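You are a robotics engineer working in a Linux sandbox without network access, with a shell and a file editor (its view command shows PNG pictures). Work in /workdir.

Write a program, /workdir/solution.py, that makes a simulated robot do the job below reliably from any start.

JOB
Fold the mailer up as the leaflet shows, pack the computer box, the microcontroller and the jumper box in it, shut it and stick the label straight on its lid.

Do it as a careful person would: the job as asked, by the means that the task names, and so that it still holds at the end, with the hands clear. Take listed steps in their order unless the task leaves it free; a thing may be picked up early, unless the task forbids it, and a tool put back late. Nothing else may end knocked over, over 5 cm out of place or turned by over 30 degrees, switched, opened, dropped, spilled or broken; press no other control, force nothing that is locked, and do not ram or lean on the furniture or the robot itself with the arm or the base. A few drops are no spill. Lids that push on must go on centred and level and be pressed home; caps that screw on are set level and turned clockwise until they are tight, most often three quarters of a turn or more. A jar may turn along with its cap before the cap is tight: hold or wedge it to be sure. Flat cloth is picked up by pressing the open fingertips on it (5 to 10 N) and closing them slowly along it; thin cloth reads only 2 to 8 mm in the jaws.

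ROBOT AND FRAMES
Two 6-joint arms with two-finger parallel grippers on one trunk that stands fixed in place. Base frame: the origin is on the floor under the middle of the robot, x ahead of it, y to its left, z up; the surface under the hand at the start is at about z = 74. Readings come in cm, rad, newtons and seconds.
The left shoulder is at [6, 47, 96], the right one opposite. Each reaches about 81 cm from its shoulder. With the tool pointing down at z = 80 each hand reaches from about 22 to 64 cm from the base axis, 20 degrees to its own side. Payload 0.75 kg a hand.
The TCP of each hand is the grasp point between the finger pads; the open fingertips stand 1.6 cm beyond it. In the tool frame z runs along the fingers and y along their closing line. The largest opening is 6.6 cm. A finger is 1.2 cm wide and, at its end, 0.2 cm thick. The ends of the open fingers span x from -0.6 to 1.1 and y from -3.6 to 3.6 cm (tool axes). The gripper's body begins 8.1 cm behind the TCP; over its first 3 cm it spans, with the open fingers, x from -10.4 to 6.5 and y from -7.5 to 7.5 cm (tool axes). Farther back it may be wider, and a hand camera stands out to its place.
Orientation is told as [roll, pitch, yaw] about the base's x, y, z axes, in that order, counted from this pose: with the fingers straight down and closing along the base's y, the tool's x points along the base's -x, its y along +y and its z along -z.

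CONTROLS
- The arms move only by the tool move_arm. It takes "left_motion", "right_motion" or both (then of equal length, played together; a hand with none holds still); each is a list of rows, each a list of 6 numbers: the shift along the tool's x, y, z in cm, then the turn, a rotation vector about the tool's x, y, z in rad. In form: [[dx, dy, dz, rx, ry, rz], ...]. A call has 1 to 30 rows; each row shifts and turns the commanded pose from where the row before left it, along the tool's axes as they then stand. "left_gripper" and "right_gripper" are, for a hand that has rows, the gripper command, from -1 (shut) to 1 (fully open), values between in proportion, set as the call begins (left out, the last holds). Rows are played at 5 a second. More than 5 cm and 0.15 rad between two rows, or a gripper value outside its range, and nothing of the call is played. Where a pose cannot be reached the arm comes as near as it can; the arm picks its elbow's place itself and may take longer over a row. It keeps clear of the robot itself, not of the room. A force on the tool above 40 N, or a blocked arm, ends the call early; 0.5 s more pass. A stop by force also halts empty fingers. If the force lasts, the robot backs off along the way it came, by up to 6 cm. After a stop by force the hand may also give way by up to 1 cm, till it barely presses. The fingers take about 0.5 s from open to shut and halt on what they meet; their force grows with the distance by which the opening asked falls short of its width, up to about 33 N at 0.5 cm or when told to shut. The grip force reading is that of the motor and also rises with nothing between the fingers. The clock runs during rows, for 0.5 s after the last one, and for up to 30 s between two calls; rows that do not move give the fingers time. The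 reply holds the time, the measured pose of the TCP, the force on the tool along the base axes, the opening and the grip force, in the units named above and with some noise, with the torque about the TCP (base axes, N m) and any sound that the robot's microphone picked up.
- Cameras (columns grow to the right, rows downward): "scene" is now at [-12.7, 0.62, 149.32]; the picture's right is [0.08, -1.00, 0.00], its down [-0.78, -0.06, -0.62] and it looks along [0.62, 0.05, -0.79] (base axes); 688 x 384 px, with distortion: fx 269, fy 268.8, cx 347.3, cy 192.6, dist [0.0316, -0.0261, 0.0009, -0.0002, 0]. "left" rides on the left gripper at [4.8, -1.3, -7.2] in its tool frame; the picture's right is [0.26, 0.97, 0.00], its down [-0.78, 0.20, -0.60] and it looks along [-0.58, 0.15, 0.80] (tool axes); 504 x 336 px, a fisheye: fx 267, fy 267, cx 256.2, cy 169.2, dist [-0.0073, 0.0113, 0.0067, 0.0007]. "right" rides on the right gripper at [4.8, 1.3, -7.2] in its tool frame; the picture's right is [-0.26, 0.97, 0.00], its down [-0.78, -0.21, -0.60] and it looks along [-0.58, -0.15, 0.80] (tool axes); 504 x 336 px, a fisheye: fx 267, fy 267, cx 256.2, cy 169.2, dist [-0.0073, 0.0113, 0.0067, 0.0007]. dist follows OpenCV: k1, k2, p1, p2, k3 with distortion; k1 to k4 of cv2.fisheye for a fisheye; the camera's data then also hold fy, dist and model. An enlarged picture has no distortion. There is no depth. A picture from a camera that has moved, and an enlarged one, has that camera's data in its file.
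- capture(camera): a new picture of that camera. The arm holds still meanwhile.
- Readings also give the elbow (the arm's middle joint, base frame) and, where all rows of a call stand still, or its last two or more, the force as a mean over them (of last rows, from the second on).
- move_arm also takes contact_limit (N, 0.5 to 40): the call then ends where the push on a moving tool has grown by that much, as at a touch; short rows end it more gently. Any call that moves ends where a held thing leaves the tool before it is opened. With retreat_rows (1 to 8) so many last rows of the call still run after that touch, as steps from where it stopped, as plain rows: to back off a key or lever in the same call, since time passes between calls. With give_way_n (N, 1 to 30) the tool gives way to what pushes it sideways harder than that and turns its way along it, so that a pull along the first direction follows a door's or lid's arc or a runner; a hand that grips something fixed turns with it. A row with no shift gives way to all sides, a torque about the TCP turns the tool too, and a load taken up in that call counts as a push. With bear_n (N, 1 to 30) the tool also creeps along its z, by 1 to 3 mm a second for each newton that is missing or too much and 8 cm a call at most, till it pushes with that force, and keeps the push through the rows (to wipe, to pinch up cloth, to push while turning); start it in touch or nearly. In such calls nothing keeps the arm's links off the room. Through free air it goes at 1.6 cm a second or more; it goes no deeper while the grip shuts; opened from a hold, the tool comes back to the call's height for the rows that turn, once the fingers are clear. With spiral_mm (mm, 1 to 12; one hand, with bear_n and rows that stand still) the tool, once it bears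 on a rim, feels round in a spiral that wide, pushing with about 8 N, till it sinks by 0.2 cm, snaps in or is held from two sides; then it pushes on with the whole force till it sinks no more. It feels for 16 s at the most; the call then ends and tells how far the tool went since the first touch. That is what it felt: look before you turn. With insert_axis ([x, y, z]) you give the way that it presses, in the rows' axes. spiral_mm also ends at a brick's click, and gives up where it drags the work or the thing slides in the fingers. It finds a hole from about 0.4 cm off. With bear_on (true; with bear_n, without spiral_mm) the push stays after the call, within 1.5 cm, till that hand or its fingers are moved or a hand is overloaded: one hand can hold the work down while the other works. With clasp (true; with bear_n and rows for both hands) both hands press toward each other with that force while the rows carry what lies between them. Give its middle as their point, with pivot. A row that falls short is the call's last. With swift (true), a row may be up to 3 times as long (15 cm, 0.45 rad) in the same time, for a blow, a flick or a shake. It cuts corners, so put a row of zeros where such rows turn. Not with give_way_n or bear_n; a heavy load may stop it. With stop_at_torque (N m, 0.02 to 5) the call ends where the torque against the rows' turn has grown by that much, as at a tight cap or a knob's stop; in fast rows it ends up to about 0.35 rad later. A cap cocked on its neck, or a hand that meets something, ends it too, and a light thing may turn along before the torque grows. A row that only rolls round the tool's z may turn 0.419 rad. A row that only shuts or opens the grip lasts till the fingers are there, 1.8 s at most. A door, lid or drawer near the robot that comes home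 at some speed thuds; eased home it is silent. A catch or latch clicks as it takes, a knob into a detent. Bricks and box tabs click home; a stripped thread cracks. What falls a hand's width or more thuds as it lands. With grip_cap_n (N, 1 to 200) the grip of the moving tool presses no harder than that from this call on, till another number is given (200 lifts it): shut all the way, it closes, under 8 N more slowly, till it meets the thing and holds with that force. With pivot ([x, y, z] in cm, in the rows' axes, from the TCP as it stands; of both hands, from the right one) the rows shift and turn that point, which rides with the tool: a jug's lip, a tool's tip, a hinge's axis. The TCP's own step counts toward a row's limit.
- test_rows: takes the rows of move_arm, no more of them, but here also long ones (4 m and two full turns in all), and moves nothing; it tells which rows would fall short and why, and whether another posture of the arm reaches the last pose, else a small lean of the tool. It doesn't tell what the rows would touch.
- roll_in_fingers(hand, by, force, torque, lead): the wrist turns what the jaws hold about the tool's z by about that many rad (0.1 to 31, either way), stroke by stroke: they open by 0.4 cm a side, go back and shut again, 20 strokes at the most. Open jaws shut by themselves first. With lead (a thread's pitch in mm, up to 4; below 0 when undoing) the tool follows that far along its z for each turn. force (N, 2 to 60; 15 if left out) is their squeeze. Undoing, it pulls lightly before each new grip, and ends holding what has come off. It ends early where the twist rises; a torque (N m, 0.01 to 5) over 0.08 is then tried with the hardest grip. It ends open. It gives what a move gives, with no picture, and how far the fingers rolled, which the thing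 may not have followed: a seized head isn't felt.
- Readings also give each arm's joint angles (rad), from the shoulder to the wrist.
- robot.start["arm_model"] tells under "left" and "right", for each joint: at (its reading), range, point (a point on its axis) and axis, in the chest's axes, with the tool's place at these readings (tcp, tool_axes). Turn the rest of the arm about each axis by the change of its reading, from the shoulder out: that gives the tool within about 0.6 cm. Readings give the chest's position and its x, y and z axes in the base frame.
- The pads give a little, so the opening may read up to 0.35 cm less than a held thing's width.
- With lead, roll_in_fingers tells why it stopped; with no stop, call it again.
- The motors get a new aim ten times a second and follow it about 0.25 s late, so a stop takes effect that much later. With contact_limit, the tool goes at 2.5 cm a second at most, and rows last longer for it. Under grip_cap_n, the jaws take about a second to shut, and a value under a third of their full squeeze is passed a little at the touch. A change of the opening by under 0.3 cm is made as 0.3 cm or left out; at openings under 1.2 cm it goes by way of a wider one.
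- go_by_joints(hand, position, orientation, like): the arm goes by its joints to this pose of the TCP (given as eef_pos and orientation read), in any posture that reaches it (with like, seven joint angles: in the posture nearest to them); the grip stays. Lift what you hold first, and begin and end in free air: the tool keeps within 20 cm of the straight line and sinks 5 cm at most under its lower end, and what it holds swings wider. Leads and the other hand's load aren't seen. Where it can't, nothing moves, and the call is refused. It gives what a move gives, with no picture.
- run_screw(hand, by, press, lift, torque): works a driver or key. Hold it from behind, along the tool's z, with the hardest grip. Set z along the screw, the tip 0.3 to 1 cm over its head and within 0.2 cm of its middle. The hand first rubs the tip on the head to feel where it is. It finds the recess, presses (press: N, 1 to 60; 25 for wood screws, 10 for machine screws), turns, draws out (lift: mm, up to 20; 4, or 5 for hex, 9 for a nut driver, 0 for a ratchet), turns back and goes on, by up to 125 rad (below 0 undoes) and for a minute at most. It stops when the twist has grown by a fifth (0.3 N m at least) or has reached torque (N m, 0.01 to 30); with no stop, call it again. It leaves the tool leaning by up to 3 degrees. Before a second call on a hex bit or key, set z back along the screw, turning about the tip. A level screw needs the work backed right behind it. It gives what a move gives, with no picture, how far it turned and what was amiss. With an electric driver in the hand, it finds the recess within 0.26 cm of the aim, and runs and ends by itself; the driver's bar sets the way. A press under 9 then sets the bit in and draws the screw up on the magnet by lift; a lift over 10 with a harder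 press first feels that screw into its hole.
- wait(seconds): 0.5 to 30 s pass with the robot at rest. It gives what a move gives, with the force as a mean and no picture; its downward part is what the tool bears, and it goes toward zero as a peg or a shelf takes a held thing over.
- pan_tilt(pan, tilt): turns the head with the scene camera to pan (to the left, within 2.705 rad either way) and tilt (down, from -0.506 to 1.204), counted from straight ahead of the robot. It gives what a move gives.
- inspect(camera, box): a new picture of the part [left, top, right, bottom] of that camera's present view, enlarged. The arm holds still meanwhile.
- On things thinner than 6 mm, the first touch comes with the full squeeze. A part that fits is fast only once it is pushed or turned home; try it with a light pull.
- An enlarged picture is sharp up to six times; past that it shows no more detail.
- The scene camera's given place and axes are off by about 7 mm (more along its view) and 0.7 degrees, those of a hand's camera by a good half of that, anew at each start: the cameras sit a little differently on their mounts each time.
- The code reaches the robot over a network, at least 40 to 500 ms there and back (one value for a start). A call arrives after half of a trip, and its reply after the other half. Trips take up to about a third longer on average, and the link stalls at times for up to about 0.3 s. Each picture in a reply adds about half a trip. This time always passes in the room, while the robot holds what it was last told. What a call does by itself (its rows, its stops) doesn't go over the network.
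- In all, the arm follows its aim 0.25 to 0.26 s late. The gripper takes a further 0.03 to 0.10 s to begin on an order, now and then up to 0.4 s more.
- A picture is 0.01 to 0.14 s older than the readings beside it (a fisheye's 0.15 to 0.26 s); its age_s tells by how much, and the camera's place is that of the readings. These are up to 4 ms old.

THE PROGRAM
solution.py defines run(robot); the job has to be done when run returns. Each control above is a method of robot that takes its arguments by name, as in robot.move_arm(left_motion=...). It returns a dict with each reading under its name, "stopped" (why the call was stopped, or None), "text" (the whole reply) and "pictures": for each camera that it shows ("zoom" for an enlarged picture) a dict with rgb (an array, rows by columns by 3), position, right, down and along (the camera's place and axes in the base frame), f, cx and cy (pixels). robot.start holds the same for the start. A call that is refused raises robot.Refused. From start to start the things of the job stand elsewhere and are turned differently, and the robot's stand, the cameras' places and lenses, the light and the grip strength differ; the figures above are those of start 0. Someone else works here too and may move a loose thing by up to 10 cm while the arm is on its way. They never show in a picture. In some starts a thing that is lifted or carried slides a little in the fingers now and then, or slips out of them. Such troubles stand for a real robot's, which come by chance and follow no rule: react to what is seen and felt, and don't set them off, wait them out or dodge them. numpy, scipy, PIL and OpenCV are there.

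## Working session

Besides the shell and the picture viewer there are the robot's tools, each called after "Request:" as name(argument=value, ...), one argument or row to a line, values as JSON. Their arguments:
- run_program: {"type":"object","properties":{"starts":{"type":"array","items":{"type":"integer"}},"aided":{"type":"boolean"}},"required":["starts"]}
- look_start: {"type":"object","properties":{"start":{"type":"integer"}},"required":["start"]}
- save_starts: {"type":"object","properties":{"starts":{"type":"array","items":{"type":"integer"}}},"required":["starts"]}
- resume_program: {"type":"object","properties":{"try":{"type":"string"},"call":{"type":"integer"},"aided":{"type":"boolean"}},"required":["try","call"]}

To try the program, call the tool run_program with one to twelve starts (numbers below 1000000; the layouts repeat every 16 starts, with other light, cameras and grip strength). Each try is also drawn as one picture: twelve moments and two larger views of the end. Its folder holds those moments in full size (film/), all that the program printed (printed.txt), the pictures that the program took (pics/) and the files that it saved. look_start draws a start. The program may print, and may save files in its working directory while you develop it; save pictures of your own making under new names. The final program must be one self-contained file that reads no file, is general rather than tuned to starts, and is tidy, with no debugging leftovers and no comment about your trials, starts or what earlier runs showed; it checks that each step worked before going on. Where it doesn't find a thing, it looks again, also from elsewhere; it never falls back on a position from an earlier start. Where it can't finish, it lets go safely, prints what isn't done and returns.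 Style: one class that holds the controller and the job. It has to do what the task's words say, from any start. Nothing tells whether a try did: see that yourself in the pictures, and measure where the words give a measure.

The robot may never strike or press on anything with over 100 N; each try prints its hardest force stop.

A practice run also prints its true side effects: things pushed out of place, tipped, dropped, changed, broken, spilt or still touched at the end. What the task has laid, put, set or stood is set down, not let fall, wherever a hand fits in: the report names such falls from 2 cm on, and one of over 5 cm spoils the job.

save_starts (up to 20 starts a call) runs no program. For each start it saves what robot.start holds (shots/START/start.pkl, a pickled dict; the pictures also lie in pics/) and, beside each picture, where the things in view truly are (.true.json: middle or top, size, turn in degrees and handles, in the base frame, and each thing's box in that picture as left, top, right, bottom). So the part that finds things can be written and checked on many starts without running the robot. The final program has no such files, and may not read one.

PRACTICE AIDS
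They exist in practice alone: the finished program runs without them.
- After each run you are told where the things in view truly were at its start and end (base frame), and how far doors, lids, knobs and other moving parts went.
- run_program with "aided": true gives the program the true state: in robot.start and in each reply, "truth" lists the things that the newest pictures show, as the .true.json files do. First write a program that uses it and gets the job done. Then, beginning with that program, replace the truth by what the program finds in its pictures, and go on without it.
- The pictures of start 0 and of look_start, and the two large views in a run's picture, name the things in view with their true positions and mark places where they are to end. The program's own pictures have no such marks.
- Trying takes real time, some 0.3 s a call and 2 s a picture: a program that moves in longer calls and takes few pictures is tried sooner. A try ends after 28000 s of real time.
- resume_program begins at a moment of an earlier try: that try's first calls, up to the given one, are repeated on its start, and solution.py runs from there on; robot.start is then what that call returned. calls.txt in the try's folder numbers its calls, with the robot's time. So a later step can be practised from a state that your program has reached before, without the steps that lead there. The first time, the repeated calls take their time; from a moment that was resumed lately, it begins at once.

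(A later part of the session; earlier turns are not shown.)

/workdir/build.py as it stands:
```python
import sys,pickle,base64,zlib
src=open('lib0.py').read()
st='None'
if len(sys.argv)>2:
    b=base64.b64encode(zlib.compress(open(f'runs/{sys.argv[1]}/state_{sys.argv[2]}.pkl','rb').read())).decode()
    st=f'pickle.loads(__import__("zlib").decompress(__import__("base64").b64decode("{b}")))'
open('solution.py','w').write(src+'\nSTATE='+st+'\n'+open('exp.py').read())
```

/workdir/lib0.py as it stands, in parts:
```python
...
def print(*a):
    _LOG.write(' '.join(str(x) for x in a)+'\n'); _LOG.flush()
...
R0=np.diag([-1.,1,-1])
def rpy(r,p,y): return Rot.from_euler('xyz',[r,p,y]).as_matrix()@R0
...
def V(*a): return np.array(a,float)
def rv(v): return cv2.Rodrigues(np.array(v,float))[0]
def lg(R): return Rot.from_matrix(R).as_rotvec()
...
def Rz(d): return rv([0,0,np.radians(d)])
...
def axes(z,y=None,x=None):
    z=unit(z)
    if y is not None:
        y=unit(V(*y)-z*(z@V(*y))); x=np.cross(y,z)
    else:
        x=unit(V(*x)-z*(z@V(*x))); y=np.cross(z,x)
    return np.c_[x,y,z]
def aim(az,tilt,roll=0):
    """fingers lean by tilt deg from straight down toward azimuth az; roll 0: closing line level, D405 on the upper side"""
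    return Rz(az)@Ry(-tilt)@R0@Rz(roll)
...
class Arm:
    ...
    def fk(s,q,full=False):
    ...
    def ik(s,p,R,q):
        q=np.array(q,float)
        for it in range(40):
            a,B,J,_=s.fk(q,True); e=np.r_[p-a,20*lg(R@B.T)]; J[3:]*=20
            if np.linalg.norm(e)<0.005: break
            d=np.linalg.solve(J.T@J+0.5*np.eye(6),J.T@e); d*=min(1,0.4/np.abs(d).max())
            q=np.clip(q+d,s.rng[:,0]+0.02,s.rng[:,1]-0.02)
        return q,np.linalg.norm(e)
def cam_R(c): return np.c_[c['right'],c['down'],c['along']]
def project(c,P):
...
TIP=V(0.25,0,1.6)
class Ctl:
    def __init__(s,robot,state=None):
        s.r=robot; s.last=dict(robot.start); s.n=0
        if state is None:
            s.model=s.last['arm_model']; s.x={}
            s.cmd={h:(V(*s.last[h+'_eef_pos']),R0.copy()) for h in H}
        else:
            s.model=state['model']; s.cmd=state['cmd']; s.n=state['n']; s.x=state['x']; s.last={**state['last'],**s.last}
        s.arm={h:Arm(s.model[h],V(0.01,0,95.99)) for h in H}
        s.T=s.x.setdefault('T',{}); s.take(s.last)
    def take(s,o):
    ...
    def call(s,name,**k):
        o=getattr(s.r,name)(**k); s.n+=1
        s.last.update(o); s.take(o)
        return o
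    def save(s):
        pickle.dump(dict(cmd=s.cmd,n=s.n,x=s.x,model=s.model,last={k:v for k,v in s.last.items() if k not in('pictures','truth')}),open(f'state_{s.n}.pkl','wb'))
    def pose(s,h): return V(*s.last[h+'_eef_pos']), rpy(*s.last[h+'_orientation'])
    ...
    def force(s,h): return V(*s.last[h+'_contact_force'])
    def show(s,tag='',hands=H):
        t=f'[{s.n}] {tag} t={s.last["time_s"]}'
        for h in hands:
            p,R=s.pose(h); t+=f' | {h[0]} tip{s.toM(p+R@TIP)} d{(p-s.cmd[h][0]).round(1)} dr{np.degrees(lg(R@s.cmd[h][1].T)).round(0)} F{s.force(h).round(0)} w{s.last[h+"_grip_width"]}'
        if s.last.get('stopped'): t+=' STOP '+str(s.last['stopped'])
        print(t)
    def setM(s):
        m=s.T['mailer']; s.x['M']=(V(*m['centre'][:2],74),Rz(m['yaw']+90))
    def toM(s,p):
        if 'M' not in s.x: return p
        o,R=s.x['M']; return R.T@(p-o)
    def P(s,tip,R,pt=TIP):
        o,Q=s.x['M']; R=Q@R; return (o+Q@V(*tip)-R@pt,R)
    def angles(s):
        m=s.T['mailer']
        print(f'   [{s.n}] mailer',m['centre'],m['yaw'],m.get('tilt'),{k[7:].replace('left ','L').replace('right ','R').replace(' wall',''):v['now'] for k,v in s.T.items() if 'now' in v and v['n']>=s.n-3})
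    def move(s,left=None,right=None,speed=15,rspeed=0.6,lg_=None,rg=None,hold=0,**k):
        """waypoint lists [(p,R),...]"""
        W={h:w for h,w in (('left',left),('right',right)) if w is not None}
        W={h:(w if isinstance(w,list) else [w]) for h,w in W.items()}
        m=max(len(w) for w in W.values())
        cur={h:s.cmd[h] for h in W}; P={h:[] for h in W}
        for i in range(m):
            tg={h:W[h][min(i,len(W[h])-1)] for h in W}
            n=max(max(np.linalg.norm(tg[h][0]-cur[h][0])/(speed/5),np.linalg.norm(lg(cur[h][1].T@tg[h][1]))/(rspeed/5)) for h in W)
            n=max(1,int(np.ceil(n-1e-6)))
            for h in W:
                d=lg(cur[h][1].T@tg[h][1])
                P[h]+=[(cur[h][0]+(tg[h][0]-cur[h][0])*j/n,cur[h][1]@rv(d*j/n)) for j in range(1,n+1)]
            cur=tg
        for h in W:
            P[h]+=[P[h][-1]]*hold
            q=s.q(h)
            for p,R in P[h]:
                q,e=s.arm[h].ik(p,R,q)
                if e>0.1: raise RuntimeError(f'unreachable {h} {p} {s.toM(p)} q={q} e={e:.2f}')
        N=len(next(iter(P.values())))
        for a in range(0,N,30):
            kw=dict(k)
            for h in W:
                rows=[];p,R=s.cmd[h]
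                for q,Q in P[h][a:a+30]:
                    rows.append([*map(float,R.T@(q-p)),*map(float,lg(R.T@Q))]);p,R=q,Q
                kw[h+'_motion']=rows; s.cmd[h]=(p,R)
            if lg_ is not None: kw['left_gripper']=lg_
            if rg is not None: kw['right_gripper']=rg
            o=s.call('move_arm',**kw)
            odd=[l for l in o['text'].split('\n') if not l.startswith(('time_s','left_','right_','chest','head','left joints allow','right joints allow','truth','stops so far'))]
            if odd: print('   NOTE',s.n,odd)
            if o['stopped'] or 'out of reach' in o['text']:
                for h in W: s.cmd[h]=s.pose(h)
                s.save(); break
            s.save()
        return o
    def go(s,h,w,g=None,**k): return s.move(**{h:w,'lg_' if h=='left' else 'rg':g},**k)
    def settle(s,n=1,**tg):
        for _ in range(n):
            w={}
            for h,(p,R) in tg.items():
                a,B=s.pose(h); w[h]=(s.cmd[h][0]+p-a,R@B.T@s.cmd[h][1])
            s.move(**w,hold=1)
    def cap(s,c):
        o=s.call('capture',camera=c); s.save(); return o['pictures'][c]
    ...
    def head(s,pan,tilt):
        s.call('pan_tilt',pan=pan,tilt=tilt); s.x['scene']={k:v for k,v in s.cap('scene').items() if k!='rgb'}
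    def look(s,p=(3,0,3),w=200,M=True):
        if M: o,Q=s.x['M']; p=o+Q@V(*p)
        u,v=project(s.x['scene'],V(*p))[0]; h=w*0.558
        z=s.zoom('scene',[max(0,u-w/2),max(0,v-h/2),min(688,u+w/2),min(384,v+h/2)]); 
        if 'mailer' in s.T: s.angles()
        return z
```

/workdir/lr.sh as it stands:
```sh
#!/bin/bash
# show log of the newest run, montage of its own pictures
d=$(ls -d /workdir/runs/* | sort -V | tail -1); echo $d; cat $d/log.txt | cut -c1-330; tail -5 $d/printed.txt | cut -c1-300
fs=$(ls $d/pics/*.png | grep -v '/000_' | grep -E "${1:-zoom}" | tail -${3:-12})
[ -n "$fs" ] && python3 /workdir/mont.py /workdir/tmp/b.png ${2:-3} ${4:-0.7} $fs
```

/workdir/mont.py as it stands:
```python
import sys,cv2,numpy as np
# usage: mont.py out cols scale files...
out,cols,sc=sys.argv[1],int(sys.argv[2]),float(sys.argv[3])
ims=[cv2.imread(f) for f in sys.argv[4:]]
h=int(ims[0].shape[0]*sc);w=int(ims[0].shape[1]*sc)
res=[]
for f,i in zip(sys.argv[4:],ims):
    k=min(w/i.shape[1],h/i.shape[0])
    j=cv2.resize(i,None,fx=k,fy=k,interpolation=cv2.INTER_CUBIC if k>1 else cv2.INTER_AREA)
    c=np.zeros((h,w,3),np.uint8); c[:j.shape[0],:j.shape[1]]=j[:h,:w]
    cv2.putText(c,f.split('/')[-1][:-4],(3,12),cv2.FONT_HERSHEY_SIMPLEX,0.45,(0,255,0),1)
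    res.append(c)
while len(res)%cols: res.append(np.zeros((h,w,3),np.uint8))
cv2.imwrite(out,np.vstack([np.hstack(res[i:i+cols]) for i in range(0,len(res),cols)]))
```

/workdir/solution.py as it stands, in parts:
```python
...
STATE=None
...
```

View /workdir/tmp/a.png

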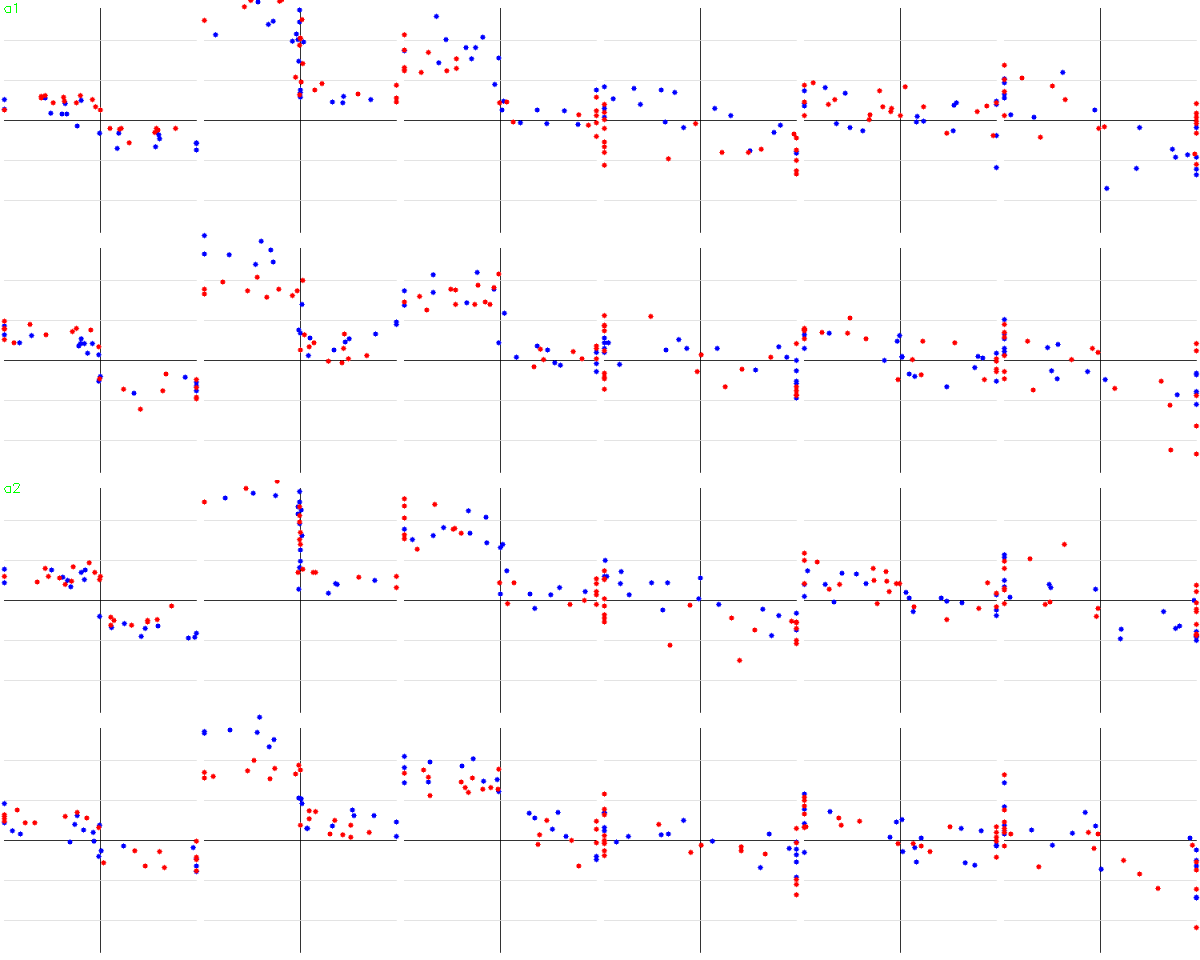

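```bash
cd /workdir; cat > an2.py <<'E'
from lib0 import *
import glob,sys
np.set_printoptions(precision=3,suppress=True,linewidth=200)
for run in sys.argv[1:]:
  fs=sorted(glob.glob(f'runs/{run}/state_*.pkl'),key=lambda f:int(f.split('_')[-1][:-4]))
  for h in H:
    pq=None;D=[]
    for f in fs[1:]:
        st=pickle.load(open(f,'rb')); L=st['last']
        A=Arm(st['model'][h],V(0.01,0,95.99)); q=np.array(L[h+'_joint angles'])[[0,1,3,4,5,6]]
        qm,_=A.ik(V(*L[h+'_eef_pos']),rpy(*L[h+'_orientation']),q)
        qc,e=A.ik(*st['cmd'][h],q)
        p,R,J,P=A.fk(qm,True); J[:3]/=100
        tau=J.T@np.r_[L[h+'_contact_force'],L[h+'_torque']]
        ax=J[3:].T
        G=np.zeros(6)
        for m,c,n in ((0.8,(P[1]+P[2])/2,2),(0.85,(P[2]+P[4])/2,3),(0.95,(P[4]+p)/2,6)):
            for j in range(n): G[j]+=m*9.81*np.cross((c-P[j])/100,[0,0,-1])@ax[j]
        if pq is not None and st['n'] not in (21,22): D.append(np.r_[qm-qc,qm-pm,tau,G,q])
        pq=qc;pm=qm
    D=np.array(D); print(run,h)
    for j in range(6):
        e,d,t,G=D[:,j],D[:,6+j],D[:,12+j],D[:,18+j]; k=abs(d)>0.006
        if j in(1,2): X=np.c_[G,-np.sign(d)*abs(G)][k]
        else: X=np.c_[np.ones_like(G),-np.sign(d)][k]
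        w=np.linalg.lstsq(X,e[k],rcond=None)[0]
        K=np.polyfit(e,t,1)
        print(' ',j,'G',G.mean().round(2),G.std().round(2),'w',w*1000,'res',(np.std(X@w-e[k])*1000).round(1),'K',K,np.corrcoef(e,t)[0,1].round(2))
E
python3 an2.py 011_start3 011_start20
```

```text
011_start3 left
  0 G 0.0 0.0 w [-0.087  4.083] res 2.0 K [13.302  0.02 ] 0.14
  1 G 6.93 0.49 w [2.402 1.57 ] res 1.6 K [32.665 -0.292] 0.53
  2 G 3.55 0.14 w [2.434 2.164] res 3.2 K [121.191  -1.002] 0.82
  3 G -0.22 0.2 w [-3.018  3.093] res 5.2 K [-5.47 -0.05] -0.16
  4 G 0.15 0.06 w [2.105 1.856] res 4.0 K [-17.246  -0.009] -0.11
  5 G -0.0 0.0 w [1.136 6.142] res 5.0 K [ 3.684 -0.004] 0.69
011_start3 right
  0 G 0.0 0.0 w [-0.572  6.668] res 2.2 K [30.48  0.02] 0.56
  1 G 5.41 1.22 w [2.496 1.716] res 2.3 K [34.223 -0.288] 0.52
  2 G 3.28 0.4 w [2.53  2.358] res 2.3 K [135.941  -1.094] 0.94
  3 G -0.16 0.16 w [-0.271  2.987] res 4.8 K [-7.819 -0.035] -0.22
  4 G 0.15 0.05 w [2.619 3.827] res 2.8 K [-47.583   0.114] -0.35
  5 G -0.0 0.0 w [-3.337  5.447] res 6.1 K [2.11  0.004] 0.37
011_start20 left
  0 G 0.0 0.0 w [-0.148  6.209] res 1.9 K [12.07  0.02] 0.17
  1 G 6.92 0.49 w [2.372 1.733] res 1.7 K [29.742 -0.168] 0.49
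  2 G 3.54 0.15 w [2.77  2.368] res 2.9 K [133.798  -1.271] 0.92
  3 G -0.22 0.2 w [-2.37   4.173] res 4.6 K [-10.193  -0.053] -0.31
  4 G 0.15 0.06 w [2.139 2.927] res 3.0 K [-59.82    0.143] -0.35
  5 G 0.0 0.0 w [0.089 5.475] res 4.3 K [ 2.117 -0.008] 0.41
011_start20 right
  0 G 0.0 0.0 w [0.077 4.589] res 2.3 K [35.113  0.009] 0.54
  1 G 5.41 1.21 w [2.412 1.708] res 1.9 K [17.65  -0.012] 0.27
  2 G 3.28 0.4 w [2.605 2.197] res 3.2 K [144.979  -1.174] 0.89
  3 G -0.16 0.16 w [-0.666  3.418] res 4.2 K [-16.252  -0.04 ] -0.44
  4 G 0.15 0.05 w [2.201 3.179] res 3.4 K [-46.344   0.113] -0.32
  5 G -0.0 0.0 w [-2.29   6.308] res 5.4 K [3.02  0.002] 0.52
```

```bash
cd /workdir; cat > an3.py <<'E'
from lib0 import *
import glob,sys
from scipy.optimize import least_squares
np.set_printoptions(precision=3,suppress=True,linewidth=200)
D=[]
for run in sys.argv[1:]:
  fs=sorted(glob.glob(f'runs/{run}/state_*.pkl'),key=lambda f:int(f.split('_')[-1][:-4]))
  for h in H:
    for f in fs[1:]:
        st=pickle.load(open(f,'rb')); L=st['last']
        if run.startswith('010') and st['n']>31: continue
        A=Arm(st['model'][h],V(0.01,0,95.99)); q=np.array(L[h+'_joint angles'])[[0,1,3,4,5,6]]
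        qm,_=A.ik(V(*L[h+'_eef_pos']),rpy(*L[h+'_orientation']),q)
        p,R=st['cmd'][h]
        if not run.startswith('011'): p=p+ V(0,0,0)
        qc,e=A.ik(p,R,q)
        p,R,J,P=A.fk(qm,True); J[:3]/=100
        ax=J[3:].T;G=np.zeros(6)
        for m,c,n in ((0.8,(P[1]+P[2])/2,2),(0.85,(P[2]+P[4])/2,3),(0.95,(P[4]+p)/2,6)):
            for j in range(n): G[j]+=m*9.81*np.cross((c-P[j])/100,[0,0,-1])@ax[j]
        D.append((qm-qc,G,J,np.r_[L[h+'_contact_force'],L[h+'_torque']],(run[:3]!='011')*(1+(h=='left'))))
def pred(x):
    K=np.exp(x[:6]);out=[]
    for e,G,J,W,k in D:
        if k: e=e+np.linalg.lstsq(J,np.r_[x[9+3*k:12+3*k]/100,0,0,0],rcond=1e-2)[0]
        t=K*(e-G*np.r_[0,x[6],x[7],x[8],x[8],0]/1000)
        S=np.r_[1,1,1,[np.exp(x[9])]*3]; A=J.T*S
        w=S*(A.T@np.linalg.solve(A@A.T+np.exp(x[10])*np.eye(6),t)); out.append(w)
    return np.array(out)
Y=np.array([d[3] for d in D])
x0=np.r_[np.log([60,200,200,70,40,10]),2.4,2.4,2.4,-2,-8,0,np.zeros(6)]
r=least_squares(lambda x:((pred(x)-Y)*[1,1,1,5,5,5]).ravel(),x0,loss='soft_l1')
print(np.exp(r.x[:6]),r.x[6:9],np.exp(r.x[9:11]),r.x[12:]); print((pred(r.x)-Y).std(0),Y.std(0))
E
python3 an3.py 011_start3 006_start3 007_start3 010_start3
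```

```text
[ 78.302  96.624 158.15  152.149  88.746 152.375] [2.076 2.24  7.277] [0.014 0.007] [-0.206 -0.086 -0.808 -0.281 -0.564  0.929]
[1.342 1.502 2.275 0.044 0.044 0.05 ] [2.918 4.713 6.926 0.062 0.051 0.056]
```

```bash
cd /workdir; python3 - <<'E'
s=open('lib0.py').read()
s=s.replace("def cam_R(c)","""    def aim_for(s,q,way,F):
        p,R,J,P=s.fk(q,True); ax=J[3:].T; G=np.zeros(6)
        for m,c,n in ((0.8,(P[1]+P[2])/2,2),(0.85,(P[2]+P[4])/2,3),(0.95,(P[4]+p)/2,6)):
            G[:n]+=m*0.0981*(np.cross(c-P[:n],[0,0,-1])*ax[:n]).sum(1)
        bias=G*V(0,2.45,2.55,2.5,12,0); play=V(5.5,0,0,3.3,3,5.5)+abs(G)*V(0,1.68,2.25,0,0,0)
        return q+(play*way-bias)/1000+J[:3].T@F/100/V(70,120,180,100,80,50)
def cam_R(c)""",1)
a=s.index("    def move(s,"); b=s.index("    def go(s,")
s=s[:a]+'''    def move(s,left=None,right=None,speed=15,rspeed=0.6,lg_=None,rg=None,hold=0,**k):
        """waypoint lists [(p,R[,F]),...]"""
        W={h:w for h,w in (('left',left),('right',right)) if w is not None}
        W={h:[(*a,np.zeros(3))[:3] for a in (w if isinstance(w,list) else [w])] for h,w in W.items()}
        m=max(len(w) for w in W.values())
        cur={h:s.des[h] for h in W}; P={h:[] for h in W}
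        for i in range(m):
            tg={h:W[h][min(i,len(W[h])-1)] for h in W}
            n=max(max(np.linalg.norm(tg[h][0]-cur[h][0])/(speed/5),np.linalg.norm(lg(cur[h][1].T@tg[h][1]))/(rspeed/5),np.linalg.norm(tg[h][2]-cur[h][2])/5) for h in W)
            n=max(1,int(np.ceil(n-1e-6)))
            for h in W:
                d=lg(cur[h][1].T@tg[h][1]); ta=cur[h][0]+cur[h][1]@TIP; tb=tg[h][0]+tg[h][1]@TIP
                for j in range(1,n+1):
                    R=cur[h][1]@rv(d*j/n)
                    P[h].append((ta+(tb-ta)*j/n-R@TIP,R,cur[h][2]+(tg[h][2]-cur[h][2])*j/n))
            cur=tg
        C={h:[] for h in W}
        for h in W:
            P[h]+=[P[h][-1]]*hold
            q=s.arm[h].ik(*s.des[h][:2],s.q(h))[0]; way=s.way[h]
            for p,R,F in P[h]:
                q2,e=s.arm[h].ik(p,R,q)
                if e>0.1: raise RuntimeError(f'unreachable {h} {p} {s.toM(p+R@TIP)} q={q2} e={e:.2f}')
                way=np.clip(way+(q2-q)/0.002,-1,1); q=q2
                C[h].append((*s.arm[h].fk(s.arm[h].aim_for(q,way,F)),way))
        N=len(next(iter(P.values())))
        for a in range(0,N,30):
            kw=dict(k)
            for h in W:
                rows=[];p,R=s.cmd[h]
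                for q,Q,way in C[h][a:a+30]:
                    d=R.T@(q-p); r=lg(R.T@Q)
                    if not k.get('swift'): d*=min(1,4.9/(np.linalg.norm(d)+1e-9)); r*=min(1,0.148/(np.linalg.norm(r)+1e-9))
                    rows.append([*map(float,d),*map(float,r)]);p,R=p+R@d,R@rv(r)
                kw[h+'_motion']=rows; s.cmd[h]=(p,R); s.way[h]=way; s.des[h]=P[h][a:a+30][-1]
            if lg_ is not None: kw['left_gripper']=lg_
            if rg is not None: kw['right_gripper']=rg
            o=s.call('move_arm',**kw)
            odd=[l for l in o['text'].split('\\n') if not l.startswith(('time_s','left_','right_','chest','head','left joints allow','right joints allow','truth','stops so far'))]
            if odd: print('   NOTE',s.n,odd)
            if o['stopped'] or 'out of reach' in o['text']:
                for h in W: s.sync(h)
                s.save(); break
            s.save()
        return o
    def sync(s,h):
        s.cmd[h]=s.pose(h); s.des[h]=(*s.pose(h),np.zeros(3))
    def jump(s,h,p,R,**k):
        s.call('go_by_joints',hand=h,position=[float(a) for a in p],orientation=[float(a) for a in Rot.from_matrix(R@R0.T).as_euler('xyz')],**k)
        s.cmd[h]=(p,R); s.des[h]=(*s.pose(h),np.zeros(3)); s.save()
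    def tip(s,h,pt=TIP):
        p,R=s.pose(h); return s.toM(p+R@pt)
    def touch(s,h,x,y,R,pt=TIP,z0=1.5,z1=-1.5,lim=3):
        s.go(h,[s.P((x,y,z0+0.5),R,pt),s.P((x,y,z0),R,pt)])
        o=s.go(h,s.P((x,y,z1),R,pt),speed=1.5,contact_limit=lim)
        t=s.tip(h,pt); print('   touch',h,t,s.force(h),bool(o['stopped'])); return t[2]
'''+s[b:]
a=s.index("    def settle(s,"); b=s.index("    def cap(s,")
s=s[:a]+s[b:]
s=s.replace("s.T=s.x.setdefault('T',{})","s.des=s.x.setdefault('des',{h:(*s.pose(h),np.zeros(3)) for h in H}); s.way=s.x.setdefault('way',{h:np.zeros(6) for h in H})\n        s.T=s.x.setdefault('T',{})")
s=s.replace("d{(p-s.cmd[h][0]).round(1)} dr{np.degrees(lg(R@s.cmd[h][1].T)).round(0)}","d{(p-s.des[h][0]).round(2)}")
s=s.replace("""    def P(s,tip,R,pt=TIP):
        o,Q=s.x['M']; R=Q@R; return (o+Q@V(*tip)-R@pt,R)""","""    def P(s,tip,R,pt=TIP,F=(0,0,0)):
        o,Q=s.x['M']; R=Q@R; return (o+Q@V(*tip)-R@pt,R,Q@V(*F))""")
s=s.replace("if odd: print('   NOTE',s.n,odd)","if odd and 'contact_limit' not in k: print('   NOTE',s.n,odd)")
open('lib0.py','w').write(s)
E
cat > exp.py <<'E'
def run(robot):
    c=Ctl(robot,STATE); c.setM()
    c.jump('left',V(32,20,95),aim(-30,10,0)); c.jump('right',V(32,-24,95),aim(0,0,0))
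    c.head(0,0.9)
    RL=aim(-70,30,0)
    c.go('left',c.P((0,3,4),RL),-1,hold=1); c.show('above',['left'])
    zl=c.touch('left',0,3,RL)
    c.go('left',c.P((0,3,zl),RL,F=(0,0,-12)),hold=1); c.show('hold',['left'])
    for name,g,tilt,yaw in (('c0',-1,0,0),('c20',-1,20,0),('o60',1,60,0),('o45y',1,45,25),('o20',1,20,0)):
        R=Rz(yaw)@axes(aim(90,tilt)[:,2],x=(-1,0,0))
        pt=TIP+(V(0,-3.4*np.sign(R[2,1]),0) if g>0 else 0)
        c.go('right',[c.P((0,-23.2,4),R,pt)],g,hold=1); c.show(name,['right'])
        zt=c.touch('right',0,-23.2,R,pt)
        def st(tag): print(name,tag,c.tip('right',pt),c.force('right'))
        c.go('right',[c.P((0,-23.2,zt+0.05),R,pt),c.P((0,-21.6,zt),R,pt),c.P((0,-21.6,zt),R,pt,F=(0,4,0))],speed=2,hold=1); st('push')
        c.go('right',c.P((0,-21.6,zt+1.2),R,pt,F=(0,4,0)),speed=3,hold=1); st('lift')
        c.look((0,-20,1),60)
        R2=Rz(yaw)@axes(aim(90,max(tilt,45))[:,2],x=(-1,0,0))
        c.go('right',[c.P((0,-21.6,zt+1.5),R2,pt,F=(0,4,0)),c.P((0,-20,zt+1.0),R2,pt)],speed=3,hold=1); st('in')
        c.look((0,-20,1),60)
        c.go('right',[c.P((0,-24,2),R2,pt),c.P((0,-24,4),R2,pt)])
        c.setM()
E
python3 build.py
```

```text
(no output)
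```

Request:
run_program(
  starts=[3],
  aided=true,
)

```text
start 3: the program ran to its end; ended at 70 s after 53 calls; force stops 0; side effects: parcel is still touched; picture: runs/012_start3/film.png
truly, at the start (base frame, cm): mailer middle [34.5, -0.3, 74.1], turned -94.0 degrees; computer box middle [49.2, 21.6, 74.8], turned -86.0 degrees; mailer inside top [34.9, -0.3, 74.3], turned -94.0 degrees; microcontroller middle [29.3, -25.9, 74.8], turned 1.0 degrees; jumper box middle [62.8, 24.2, 74.8], turned -38.0 degrees; label middle [47.9, -23.3, 81.6], turned -80.0 degrees; mailer left wall top middle [35.7, 15.2, 74.1], turned to 0.0 degrees (shut 90.0, open 0.0); mailer left outer wall middle [35.4, 11.7, 74.1], turned to -0.0 degrees (shut 90.0, open 0.0); mailer left inner wall middle [35.9, 18.6, 74.1], turned to 0.0 degrees (shut 90.0, open 0.0); mailer left back ear middle [44.0, 10.0, 74.1], turned to 0.0 degrees (shut 90.0, open 0.0); mailer left front ear middle [26.7, 11.4, 74.1], turned to -0.0 degrees (shut 90.0, open 0.0); mailer right inner wall middle [33.1, -19.1, 74.1], turned to 0.0 degrees (shut 90.0, open 0.0); mailer right wall top middle [33.4, -15.7, 74.1], turned to 0.0 degrees (shut 90.0, open 0.0); mailer right outer wall middle [33.6, -12.2, 74.1], turned to -0.0 degrees (shut 90.0, open 0.0); mailer left lid wing middle [52.7, 8.4, 74.1], turned to 0.0 degrees (shut 90.0, open 0.0); mailer back wall middle [43.3, -0.9, 74.1], turned to -0.0 degrees (shut 90.0, open 0.0)
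truly, at the end (base frame, cm): mailer middle [34.5, -0.2, 74.1], turned -94.0 degrees; computer box middle [49.2, 21.6, 74.8], turned -86.0 degrees; mailer inside top [34.9, -0.2, 74.3], turned -94.0 degrees; microcontroller middle [29.2, -26.0, 74.8], turned 1.0 degrees; jumper box middle [62.8, 24.2, 74.8], turned -38.0 degrees; label middle [47.9, -23.3, 81.6], turned -80.0 degrees; mailer front wall middle [25.7, 0.5, 74.2], turned to 0.0 degrees (shut 90.0, open 0.0); mailer left outer wall middle [35.4, 11.8, 74.2], turned to 0.0 degrees (shut 90.0, open 0.0); mailer right inner wall middle [33.0, -19.0, 74.2], turned to -0.0 degrees (shut 90.0, open 0.0); mailer back wall middle [43.3, -0.8, 74.1], turned to -0.0 degrees (shut 90.0, open 0.0); mailer left front ear middle [26.7, 11.5, 74.2], turned to -0.0 degrees (shut 90.0, open 0.0); mailer right wall top middle [33.3, -15.6, 74.2], turned to 0.0 degrees (shut 90.0, open 0.0); mailer left back ear middle [43.9, 10.1, 74.2], turned to 0.0 degrees (shut 90.0, open 0.0); mailer left wall top middle [35.7, 15.3, 74.2], turned to -0.0 degrees (shut 90.0, open 0.0); mailer right outer wall middle [33.6, -12.1, 74.2], turned to 0.0 degrees (shut 90.0, open 0.0); mailer right front ear middle [25.0, -10.5, 74.2], turned to -0.0 degrees (shut 90.0, open 0.0)
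truly, parts that move: mailer left wall top turns from 90 (shut) to 0 (open) degrees: 0 at the start, 0 to 0 on the way, -0 at the end; mailer left outer wall turns from 90 (shut) to 0 (open) degrees: -0 at the start, -0 to 0.1 on the way, 0 at the end; mailer left inner wall turns from 90 (shut) to 0 (open) degrees: 0 at the start, 0 to 0 on the way, -0 at the end; mailer left back ear turns from 90 (shut) to 0 (open) degrees: 0 at the start, 0 to 0 on the way, 0 at the end; mailer left front ear turns from 90 (shut) to 0 (open) degrees: -0 at the start, -0 to -0 on the way, -0 at the end; mailer right inner wall turns from 90 (shut) to 0 (open) degrees: 0 at the start, 0 to 0 on the way, -0 at the end; mailer right wall top turns from 90 (shut) to 0 (open) degrees: 0 at the start, 0 to 0 on the way, 0 at the end; mailer right outer wall turns from 90 (shut) to 0 (open) degrees: -0 at the start, -0 to -0 on the way, 0 at the end
```

```bash
cd /workdir; sed -i "s/ and v\['n'\]>=s.n-3})/ and v['n']>=s.n-1 and abs(v['now'])>0.6})/" lib0.py; ./lr.sh zoom 4 10 0.5 | sed "s/'[A-Za-z ]*': -\?0\.[0-9],\? \?//g"
```

```text
/workdir/runs/012_start3
[5] above t=6.2 | l tip[0.01 2.79 4.03] d[-0.01 -0.21  0.03] F[-3.  3.  2.] w0.0
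   touch left [0.08 2.67 0.44] [0.3 0.2 0.9] True
[8] hold t=10.4 | l tip[-0.06  2.84  0.47] d[-0.06 -0.15  0.03] F[ 4. -6.  7.] w0.0
[9] c0 t=12.2 | r tip[ -0.05 -23.25   3.77] d[-0.04 -0.04 -0.23] F[-0.  0.  1.] w0.0
   touch right [ -0.15 -23.39  -0.13] [-1.3 -1.1 -0.2] True
c0 push [  0.38 -20.58   0.65] [-2.  -2.7  1.3]
c0 lift [  0.38 -20.55   1.99] [ 0.9 -0.5 -3.6]
   [14] mailer [34.5, -0.1, 74.1] -94.0 0 {}
c0 in [  0.2  -19.71   1.54] [-2.3 -0.9  2.2]
   [16] mailer [34.5, -0.2, 74.1] -94.0 0 {}
[18] c20 t=24.3 | r tip[  0.48 -22.86   4.53] d[0.48 0.29 0.53] F[ 0. -0. -2.] w0.0
   touch right [  0.4  -22.95   0.04] [-0.3 -1.2 -2.5] True
c20 push [  0.17 -20.48   0.88] [-2.4 -1.4  0.6]
c20 lift [  0.18 -20.37   2.29] [ 1.6 -0.4 -3.9]
   [23] mailer [34.5, -0.2, 74.1] -94.0 0 {}
c20 in [  0.24 -19.51   1.84] [-2.7 -1.   0.9]
   [25] mailer [34.5, -0.2, 74.1] -94.0 0 {}
[27] o60 t=35.9 | r tip[  0.2  -20.97   7.91] d[0.24 0.5  0.95] F[0. 1. 2.] w6.6
   touch right [  0.22 -22.67   0.13] [-1.4 -0.7  4.5] True
o60 push [  0.09 -21.     0.6 ] [-1.  -0.5  1.5]
o60 lift [  0.13 -20.79   2.1 ] [ 2.2  1.1 -4.5]
   [32] mailer [34.5, -0.2, 74.1] -94.0 0 {}
o60 in [  0.37 -19.83   1.64] [-1.8 -1.9  2.8]
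   [34] mailer [34.5, -0.2, 74.1] -94.0 0 {}
[36] o45y t=47.6 | r tip[ -0.69 -20.97   6.86] d[0.31 0.02 0.45] F[-3. -1.  1.] w6.6
   touch right [  0.36 -22.99  -0.79] [-0.9 -0.9  3. ] True
o45y push [  0.16 -20.71  -0.11] [-2.7 -3.3  2.8]
o45y lift [  0.18 -20.63   1.17] [ 3.6  1.5 -3.9]
   [41] mailer [34.5, -0.2, 74.1] -94.0 0 {}
o45y in [  0.31 -19.67   0.71] [-2.9 -3.1  2.9]
   [43] mailer [34.5, -0.2, 74.1] -94.0 0 {}
[45] o20 t=59.7 | r tip[  0.38 -19.73   5.7 ] d[0.37 0.23 0.53] F[ 1. -0. -3.] w6.6
   touch right [  0.34 -23.03  -0.28] [ 0.2 -0.2  2.3] True
o20 push [  0.15 -20.76   0.37] [-2.9 -2.   1.3]
o20 lift [  0.32 -20.65   1.77] [ 0.3 -1.5 -3.8]
   [50] mailer [34.5, -0.2, 74.1] -94.0 0 {}
o20 in [  0.36 -19.73   1.31] [-2.3 -1.8  2.9]
   [52] mailer [34.5, -0.2, 74.1] -94.0 0 {}
```

```bash
cd /workdir; python3 - <<'E'
from lib0 import *
for n in (7,11,20,29):
    st=pickle.load(open(f'runs/012_start3/state_{n}.pkl','rb'))
    print(n,[l for l in st['last']['text'].split('\n') if not l.startswith(('left_','right_','chest','head','left joints allow','right joints allow','truth'))], st['last']['stopped'])
E
cat runs/012_start3/calls.txt | head -14 | tr '\n' ';'
```

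```text
7 ['time_s: 9.0', "stopped in row 6 (left hand): the force on the tool changed by as much as was asked; the commanded pose now lies on the row's line, as far along as the tool got"] stopped in row 6 (left hand): the force on the tool changed by as much as was asked; the commanded pose now lies on the row's line, as far along as the tool got
11 ['time_s: 15.0', "stopped in row 7 (right hand): the force on the tool changed by as much as was asked; the commanded pose now lies on the row's line, as far along as the tool got"] stopped in row 7 (right hand): the force on the tool changed by as much as was asked; the commanded pose now lies on the row's line, as far along as the tool got
20 ['time_s: 27.5', "stopped in row 8 (right hand): the force on the tool changed by as much as was asked; the commanded pose now lies on the row's line, as far along as the tool got"] stopped in row 8 (right hand): the force on the tool changed by as much as was asked; the commanded pose now lies on the row's line, as far along as the tool got
29 ['time_s: 39.4', "stopped in row 10 (right hand): the force on the tool changed by as much as was asked; the commanded pose now lies on the row's line, as far along as the tool got"] stopped in row 10 (right hand): the force on the tool changed by as much as was asked; the commanded pose now lies on the row's line, as far along as the tool got
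1 1.4 s go_by_joints;2 2.5 s go_by_joints;3 3.7 s pan_tilt;4 3.8 s capture;5 6.2 s move_arm;6 7.1 s move_arm;7 9.0 s move_arm;8 10.4 s move_arm;9 12.2 s move_arm;10 13.1 s move_arm;11 15.0 s move_arm;12 17.2 s move_arm;13 18.4 s move_arm;14 18.4 s inspect;
```

```bash
cd /workdir; python3 - <<'E'
s=open('lib0.py').read()
a=s.index("    def touch(s,"); b=s.index("    def go(s,")
s=s[:a]+'''    def fix(s,*hs):
        for h in hs: s.cmd[h]=(s.cmd[h][0]+s.pose(h)[0]-s.des[h][0],s.cmd[h][1])
    def touch(s,h,x,y,R,pt=TIP,z=0,F=10):
        s.go(h,[s.P((x,y,z+1.5),R,pt),s.P((x,y,z-0.2),R,pt),s.P((x,y,z-0.2),R,pt,F=(0,0,-F))],speed=4,hold=1)
        t=s.tip(h,pt); print('   touch',h,t,s.force(h)); return t
'''+s[b:]
open('lib0.py','w').write(s)
E
cat > exp.py <<'E'
def run(robot):
    c=Ctl(robot,STATE); c.setM()
    c.jump('left',V(32,20,95),aim(-30,10,0)); c.jump('right',V(32,-24,95),aim(0,0,0))
    c.head(0,0.9)
    for RL,RR,pl,pr in ((aim(-70,30,0),aim(90,0,90),(0,3),(0,-14)),(aim(-90,45,90),aim(60,40,0),(0,12),(3,-3))):
        c.move(left=c.P((*pl,4),RL),right=c.P((*pr,4),RR),lg_=-1,rg=-1,hold=1); c.show('above')
        tl=c.touch('left',*pl,RL); tr=c.touch('right',*pr,RR)
        for F in ((0,0,-12),(4,0,-12),(0,4,-12),(-4,0,-12),(0,-4,-12),(0,0,-20),(0,0,-6),(0,0,-2)):
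            c.move(left=c.P(tl,RL,F=F),right=c.P(tr,RR,F=F),hold=2); c.show(str(F))
        c.move(left=c.P((*pl,6),RL),right=c.P((*pr,6),RR),hold=1); c.show('up')
E
python3 build.py
```

```text
(no output)
```

Request:
run_program(
  starts=[3],
)

```text
start 3: the program crashed; ended at 0 s after 0 calls; force stops 0; side effects: none; picture: runs/013_start3/film.png
truly, at the start (base frame, cm): mailer middle [34.5, -0.3, 74.1], turned -94.0 degrees; computer box middle [49.2, 21.6, 74.8], turned -86.0 degrees; mailer inside top [34.9, -0.3, 74.3], turned -94.0 degrees; microcontroller middle [29.3, -25.9, 74.8], turned 1.0 degrees; jumper box middle [62.8, 24.2, 74.8], turned -38.0 degrees; label middle [47.9, -23.3, 81.6], turned -80.0 degrees; mailer left wall top middle [35.7, 15.2, 74.1], turned to 0.0 degrees (shut 90.0, open 0.0); mailer left outer wall middle [35.4, 11.7, 74.1], turned to -0.0 degrees (shut 90.0, open 0.0); mailer left inner wall middle [35.9, 18.6, 74.1], turned to 0.0 degrees (shut 90.0, open 0.0); mailer left back ear middle [44.0, 10.0, 74.1], turned to 0.0 degrees (shut 90.0, open 0.0); mailer left front ear middle [26.7, 11.4, 74.1], turned to -0.0 degrees (shut 90.0, open 0.0); mailer right inner wall middle [33.1, -19.1, 74.1], turned to 0.0 degrees (shut 90.0, open 0.0); mailer right wall top middle [33.4, -15.7, 74.1], turned to 0.0 degrees (shut 90.0, open 0.0); mailer right outer wall middle [33.6, -12.2, 74.1], turned to -0.0 degrees (shut 90.0, open 0.0); mailer left lid wing middle [52.7, 8.4, 74.1], turned to 0.0 degrees (shut 90.0, open 0.0); mailer back wall middle [43.3, -0.9, 74.1], turned to -0.0 degrees (shut 90.0, open 0.0)
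truly, at the end (base frame, cm): mailer middle [34.5, -0.3, 74.1], turned -94.0 degrees; computer box middle [49.2, 21.6, 74.8], turned -86.0 degrees; mailer inside top [34.9, -0.3, 74.3], turned -94.0 degrees; microcontroller middle [29.3, -25.9, 74.8], turned 1.0 degrees; jumper box middle [62.8, 24.2, 74.8], turned -38.0 degrees; label middle [47.9, -23.3, 81.6], turned -80.0 degrees; mailer left wall top middle [35.7, 15.2, 74.1], turned to 0.0 degrees (shut 90.0, open 0.0); mailer left outer wall middle [35.4, 11.7, 74.1], turned to -0.0 degrees (shut 90.0, open 0.0); mailer left inner wall middle [35.9, 18.6, 74.1], turned to 0.0 degrees (shut 90.0, open 0.0); mailer left back ear middle [44.0, 10.0, 74.1], turned to 0.0 degrees (shut 90.0, open 0.0); mailer left front ear middle [26.7, 11.4, 74.1], turned to -0.0 degrees (shut 90.0, open 0.0); mailer right inner wall middle [33.1, -19.1, 74.1], turned to 0.0 degrees (shut 90.0, open 0.0); mailer right wall top middle [33.4, -15.7, 74.1], turned to 0.0 degrees (shut 90.0, open 0.0); mailer right outer wall middle [33.6, -12.2, 74.1], turned to -0.0 degrees (shut 90.0, open 0.0); mailer left lid wing middle [52.7, 8.4, 74.1], turned to 0.0 degrees (shut 90.0, open 0.0); mailer back wall middle [43.3, -0.9, 74.1], turned to -0.0 degrees (shut 90.0, open 0.0)
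truly, parts that move: mailer left wall top turns from 90 (shut) to 0 (open) degrees: 0 at the start, 0 to 0 on the way, 0 at the end; mailer left outer wall turns from 90 (shut) to 0 (open) degrees: -0 at the start, -0 to -0 on the way, -0 at the end; mailer left inner wall turns from 90 (shut) to 0 (open) degrees: 0 at the start, 0 to 0 on the way, 0 at the end; mailer left back ear turns from 90 (shut) to 0 (open) degrees: 0 at the start, 0 to 0 on the way, 0 at the end; mailer left front ear turns from 90 (shut) to 0 (open) degrees: -0 at the start, -0 to -0 on the way, -0 at the end; mailer right inner wall turns from 90 (shut) to 0 (open) degrees: 0 at the start, 0 to 0 on the way, 0 at the end; mailer right wall top turns from 90 (shut) to 0 (open) degrees: 0 at the start, 0 to 0 on the way, 0 at the end; mailer right outer wall turns from 90 (shut) to 0 (open) degrees: -0 at the start, -0 to -0 on the way, -0 at the end
Traceback (most recent call last):
  File "solution.py", line 201, in run
    c=Ctl(robot,STATE); c.setM()
                        ~~~~~~^^
  File "solution.py", line 119, in setM
    m=s.T['mailer']; s.x['M']=(V(*m['centre'][:2],74),Rz(m['yaw']+90))
      ~~~^^^^^^^^^^
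KeyError: 'mailer'
```

```bash
cd /workdir; cat >> exp.py <<'E'
    RL=aim(-70,30,0)
    c.go('right',c.P((0,-18,8),aim(90,0,90)))
    c.go('left',c.P((0,3,4),RL),-1,hold=1); c.show('above',['left'])
    tl=c.touch('left',0,3,RL); c.go('left',c.P(tl,RL,F=(0,0,-12))); c.cap('scene'); c.setM()
    for name,g,tilt,yaw in (('c0',-1,0,0),('c20',-1,20,0),('o60',1,60,0),('o45y',1,45,25),('o20',1,20,0)):
        R=Rz(yaw)@axes(aim(90,tilt)[:,2],x=(-1,0,0))
        pt=TIP+(V(0,-3.4*np.sign(R[2,1]),0) if g>0 else 0)
        c.go('right',[c.P((0,-23.2,4),R,pt)],g,hold=1); c.show(name,['right'])
        t=c.touch('right',0,-23.2,R,pt,z=-0.3); zt=t[2]
        def st(tag): print(name,tag,c.tip('right',pt),c.force('right'))
        c.go('right',[c.P(t,R,pt),c.P((0,-21.6,zt),R,pt),c.P((0,-21.6,zt),R,pt,F=(0,4,0))],speed=2,hold=1); st('push')
        c.go('right',c.P((0,-21.6,zt+1.2),R,pt,F=(0,4,0)),speed=3,hold=1); st('lift')
        c.look((0,-20,1),60)
        R2=Rz(yaw)@axes(aim(90,max(tilt,45))[:,2],x=(-1,0,0))
        c.go('right',[c.P((0,-21.6,zt+1.5),R2,pt,F=(0,4,0)),c.P((0,-20,zt+1.0),R2,pt)],speed=3,hold=1); st('in')
        c.look((0,-20,1),60)
        c.go('right',[c.P((0,-24,2),R2,pt),c.P((0,-24,4),R2,pt)])
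        c.setM()
E
python3 build.py
```

```text
(no output)
```

Request:
run_program(
  starts=[3],
  aided=true,
)

```text
start 3: the program crashed; ended at 23 s after 16 calls; force stops 0; side effects: none; picture: runs/014_start3/film.png
truly, at the start (base frame, cm): mailer middle [34.5, -0.3, 74.1], turned -94.0 degrees; computer box middle [49.2, 21.6, 74.8], turned -86.0 degrees; mailer inside top [34.9, -0.3, 74.3], turned -94.0 degrees; microcontroller middle [29.3, -25.9, 74.8], turned 1.0 degrees; jumper box middle [62.8, 24.2, 74.8], turned -38.0 degrees; label middle [47.9, -23.3, 81.6], turned -80.0 degrees; mailer left wall top middle [35.7, 15.2, 74.1], turned to 0.0 degrees (shut 90.0, open 0.0); mailer left outer wall middle [35.4, 11.7, 74.1], turned to -0.0 degrees (shut 90.0, open 0.0); mailer left inner wall middle [35.9, 18.6, 74.1], turned to 0.0 degrees (shut 90.0, open 0.0); mailer left back ear middle [44.0, 10.0, 74.1], turned to 0.0 degrees (shut 90.0, open 0.0); mailer left front ear middle [26.7, 11.4, 74.1], turned to -0.0 degrees (shut 90.0, open 0.0); mailer right inner wall middle [33.1, -19.1, 74.1], turned to 0.0 degrees (shut 90.0, open 0.0); mailer right wall top middle [33.4, -15.7, 74.1], turned to 0.0 degrees (shut 90.0, open 0.0); mailer right outer wall middle [33.6, -12.2, 74.1], turned to -0.0 degrees (shut 90.0, open 0.0); mailer left lid wing middle [52.7, 8.4, 74.1], turned to 0.0 degrees (shut 90.0, open 0.0); mailer back wall middle [43.3, -0.9, 74.1], turned to -0.0 degrees (shut 90.0, open 0.0)
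truly, at the end (base frame, cm): mailer middle [34.7, -0.7, 74.2], turned -94.0 degrees; computer box middle [49.2, 21.6, 74.8], turned -86.0 degrees; mailer inside top [35.1, -0.7, 74.3], turned -94.0 degrees; microcontroller middle [29.3, -25.9, 74.8], turned 1.0 degrees; jumper box middle [62.8, 24.2, 74.8], turned -38.0 degrees; label middle [47.9, -23.3, 81.6], turned -80.0 degrees; mailer right wall top middle [33.6, -16.1, 74.2], turned to 1.1 degrees (shut 90.0, open 0.0); mailer right outer wall middle [33.8, -12.6, 74.2], turned to -0.0 degrees (shut 90.0, open 0.0); mailer right inner wall middle [33.3, -19.5, 74.2], turned to 0.0 degrees (shut 90.0, open 0.0); mailer front wall middle [26.0, 0.0, 74.2], turned to 0.0 degrees (shut 90.0, open 0.0); mailer right front ear middle [25.3, -11.0, 74.2], turned to 0.0 degrees (shut 90.0, open 0.0); mailer left outer wall middle [35.6, 11.3, 74.2], turned to 0.0 degrees (shut 90.0, open 0.0); mailer right back ear middle [42.5, -12.3, 74.2], turned to 0.0 degrees (shut 90.0, open 0.0); mailer back wall middle [43.5, -1.3, 74.2], turned to -0.0 degrees (shut 90.0, open 0.0); mailer left front ear middle [26.9, 10.9, 74.2], turned to 0.0 degrees (shut 90.0, open 0.0); mailer left wall top middle [35.9, 14.8, 74.2], turned to -0.0 degrees (shut 90.0, open 0.0)
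truly, parts that move: mailer left wall top turns from 90 (shut) to 0 (open) degrees: 0 at the start, 0 to 0 on the way, -0 at the end; mailer left outer wall turns from 90 (shut) to 0 (open) degrees: -0 at the start, -0 to -0 on the way, 0 at the end; mailer left inner wall turns from 90 (shut) to 0 (open) degrees: 0 at the start, 0 to 0 on the way, 0 at the end; mailer left back ear turns from 90 (shut) to 0 (open) degrees: 0 at the start, 0 to 0 on the way, 0 at the end; mailer left front ear turns from 90 (shut) to 0 (open) degrees: -0 at the start, -0 to -0 on the way, 0 at the end; mailer right inner wall turns from 90 (shut) to 0 (open) degrees: 0 at the start, 0 to 0 on the way, 0 at the end; mailer right wall top turns from 90 (shut) to 0 (open) degrees: 0 at the start, 0 to 1.1 on the way, 1.1 at the end; mailer right outer wall turns from 90 (shut) to 0 (open) degrees: -0 at the start, -0.1 to 0.2 on the way, -0 at the end
Traceback (most recent call last):
  File "solution.py", line 205, in run
    c.move(left=c.P((*pl,4),RL),right=c.P((*pr,4),RR),lg_=-1,rg=-1,hold=1); c.show('above')
    ~~~~~~^^^^^^^^^^^^^^^^^^^^^^^^^^^^^^^^^^^^^^^^^^^^^^^^^^^^^^^^^^^^^^^^
  File "solution.py", line 150, in move
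    if e>0.1: raise RuntimeError(f'unreachable {h} {p} {s.toM(p+R@TIP)} q={q2} e={e:.2f}')
              ^^^^^^^^^^^^^^^^^^^^^^^^^^^^^^^^^^^^^^^^^^^^^^^^^^^^^^^^^^^^^^^^^^^^^^^^^^^^
RuntimeError: unreachable left [34.77  9.25 80.03] [0.   8.62 4.75] q=[ 0.73  0.49  2.04  1.56  0.45 -3.03] e=2.33
```

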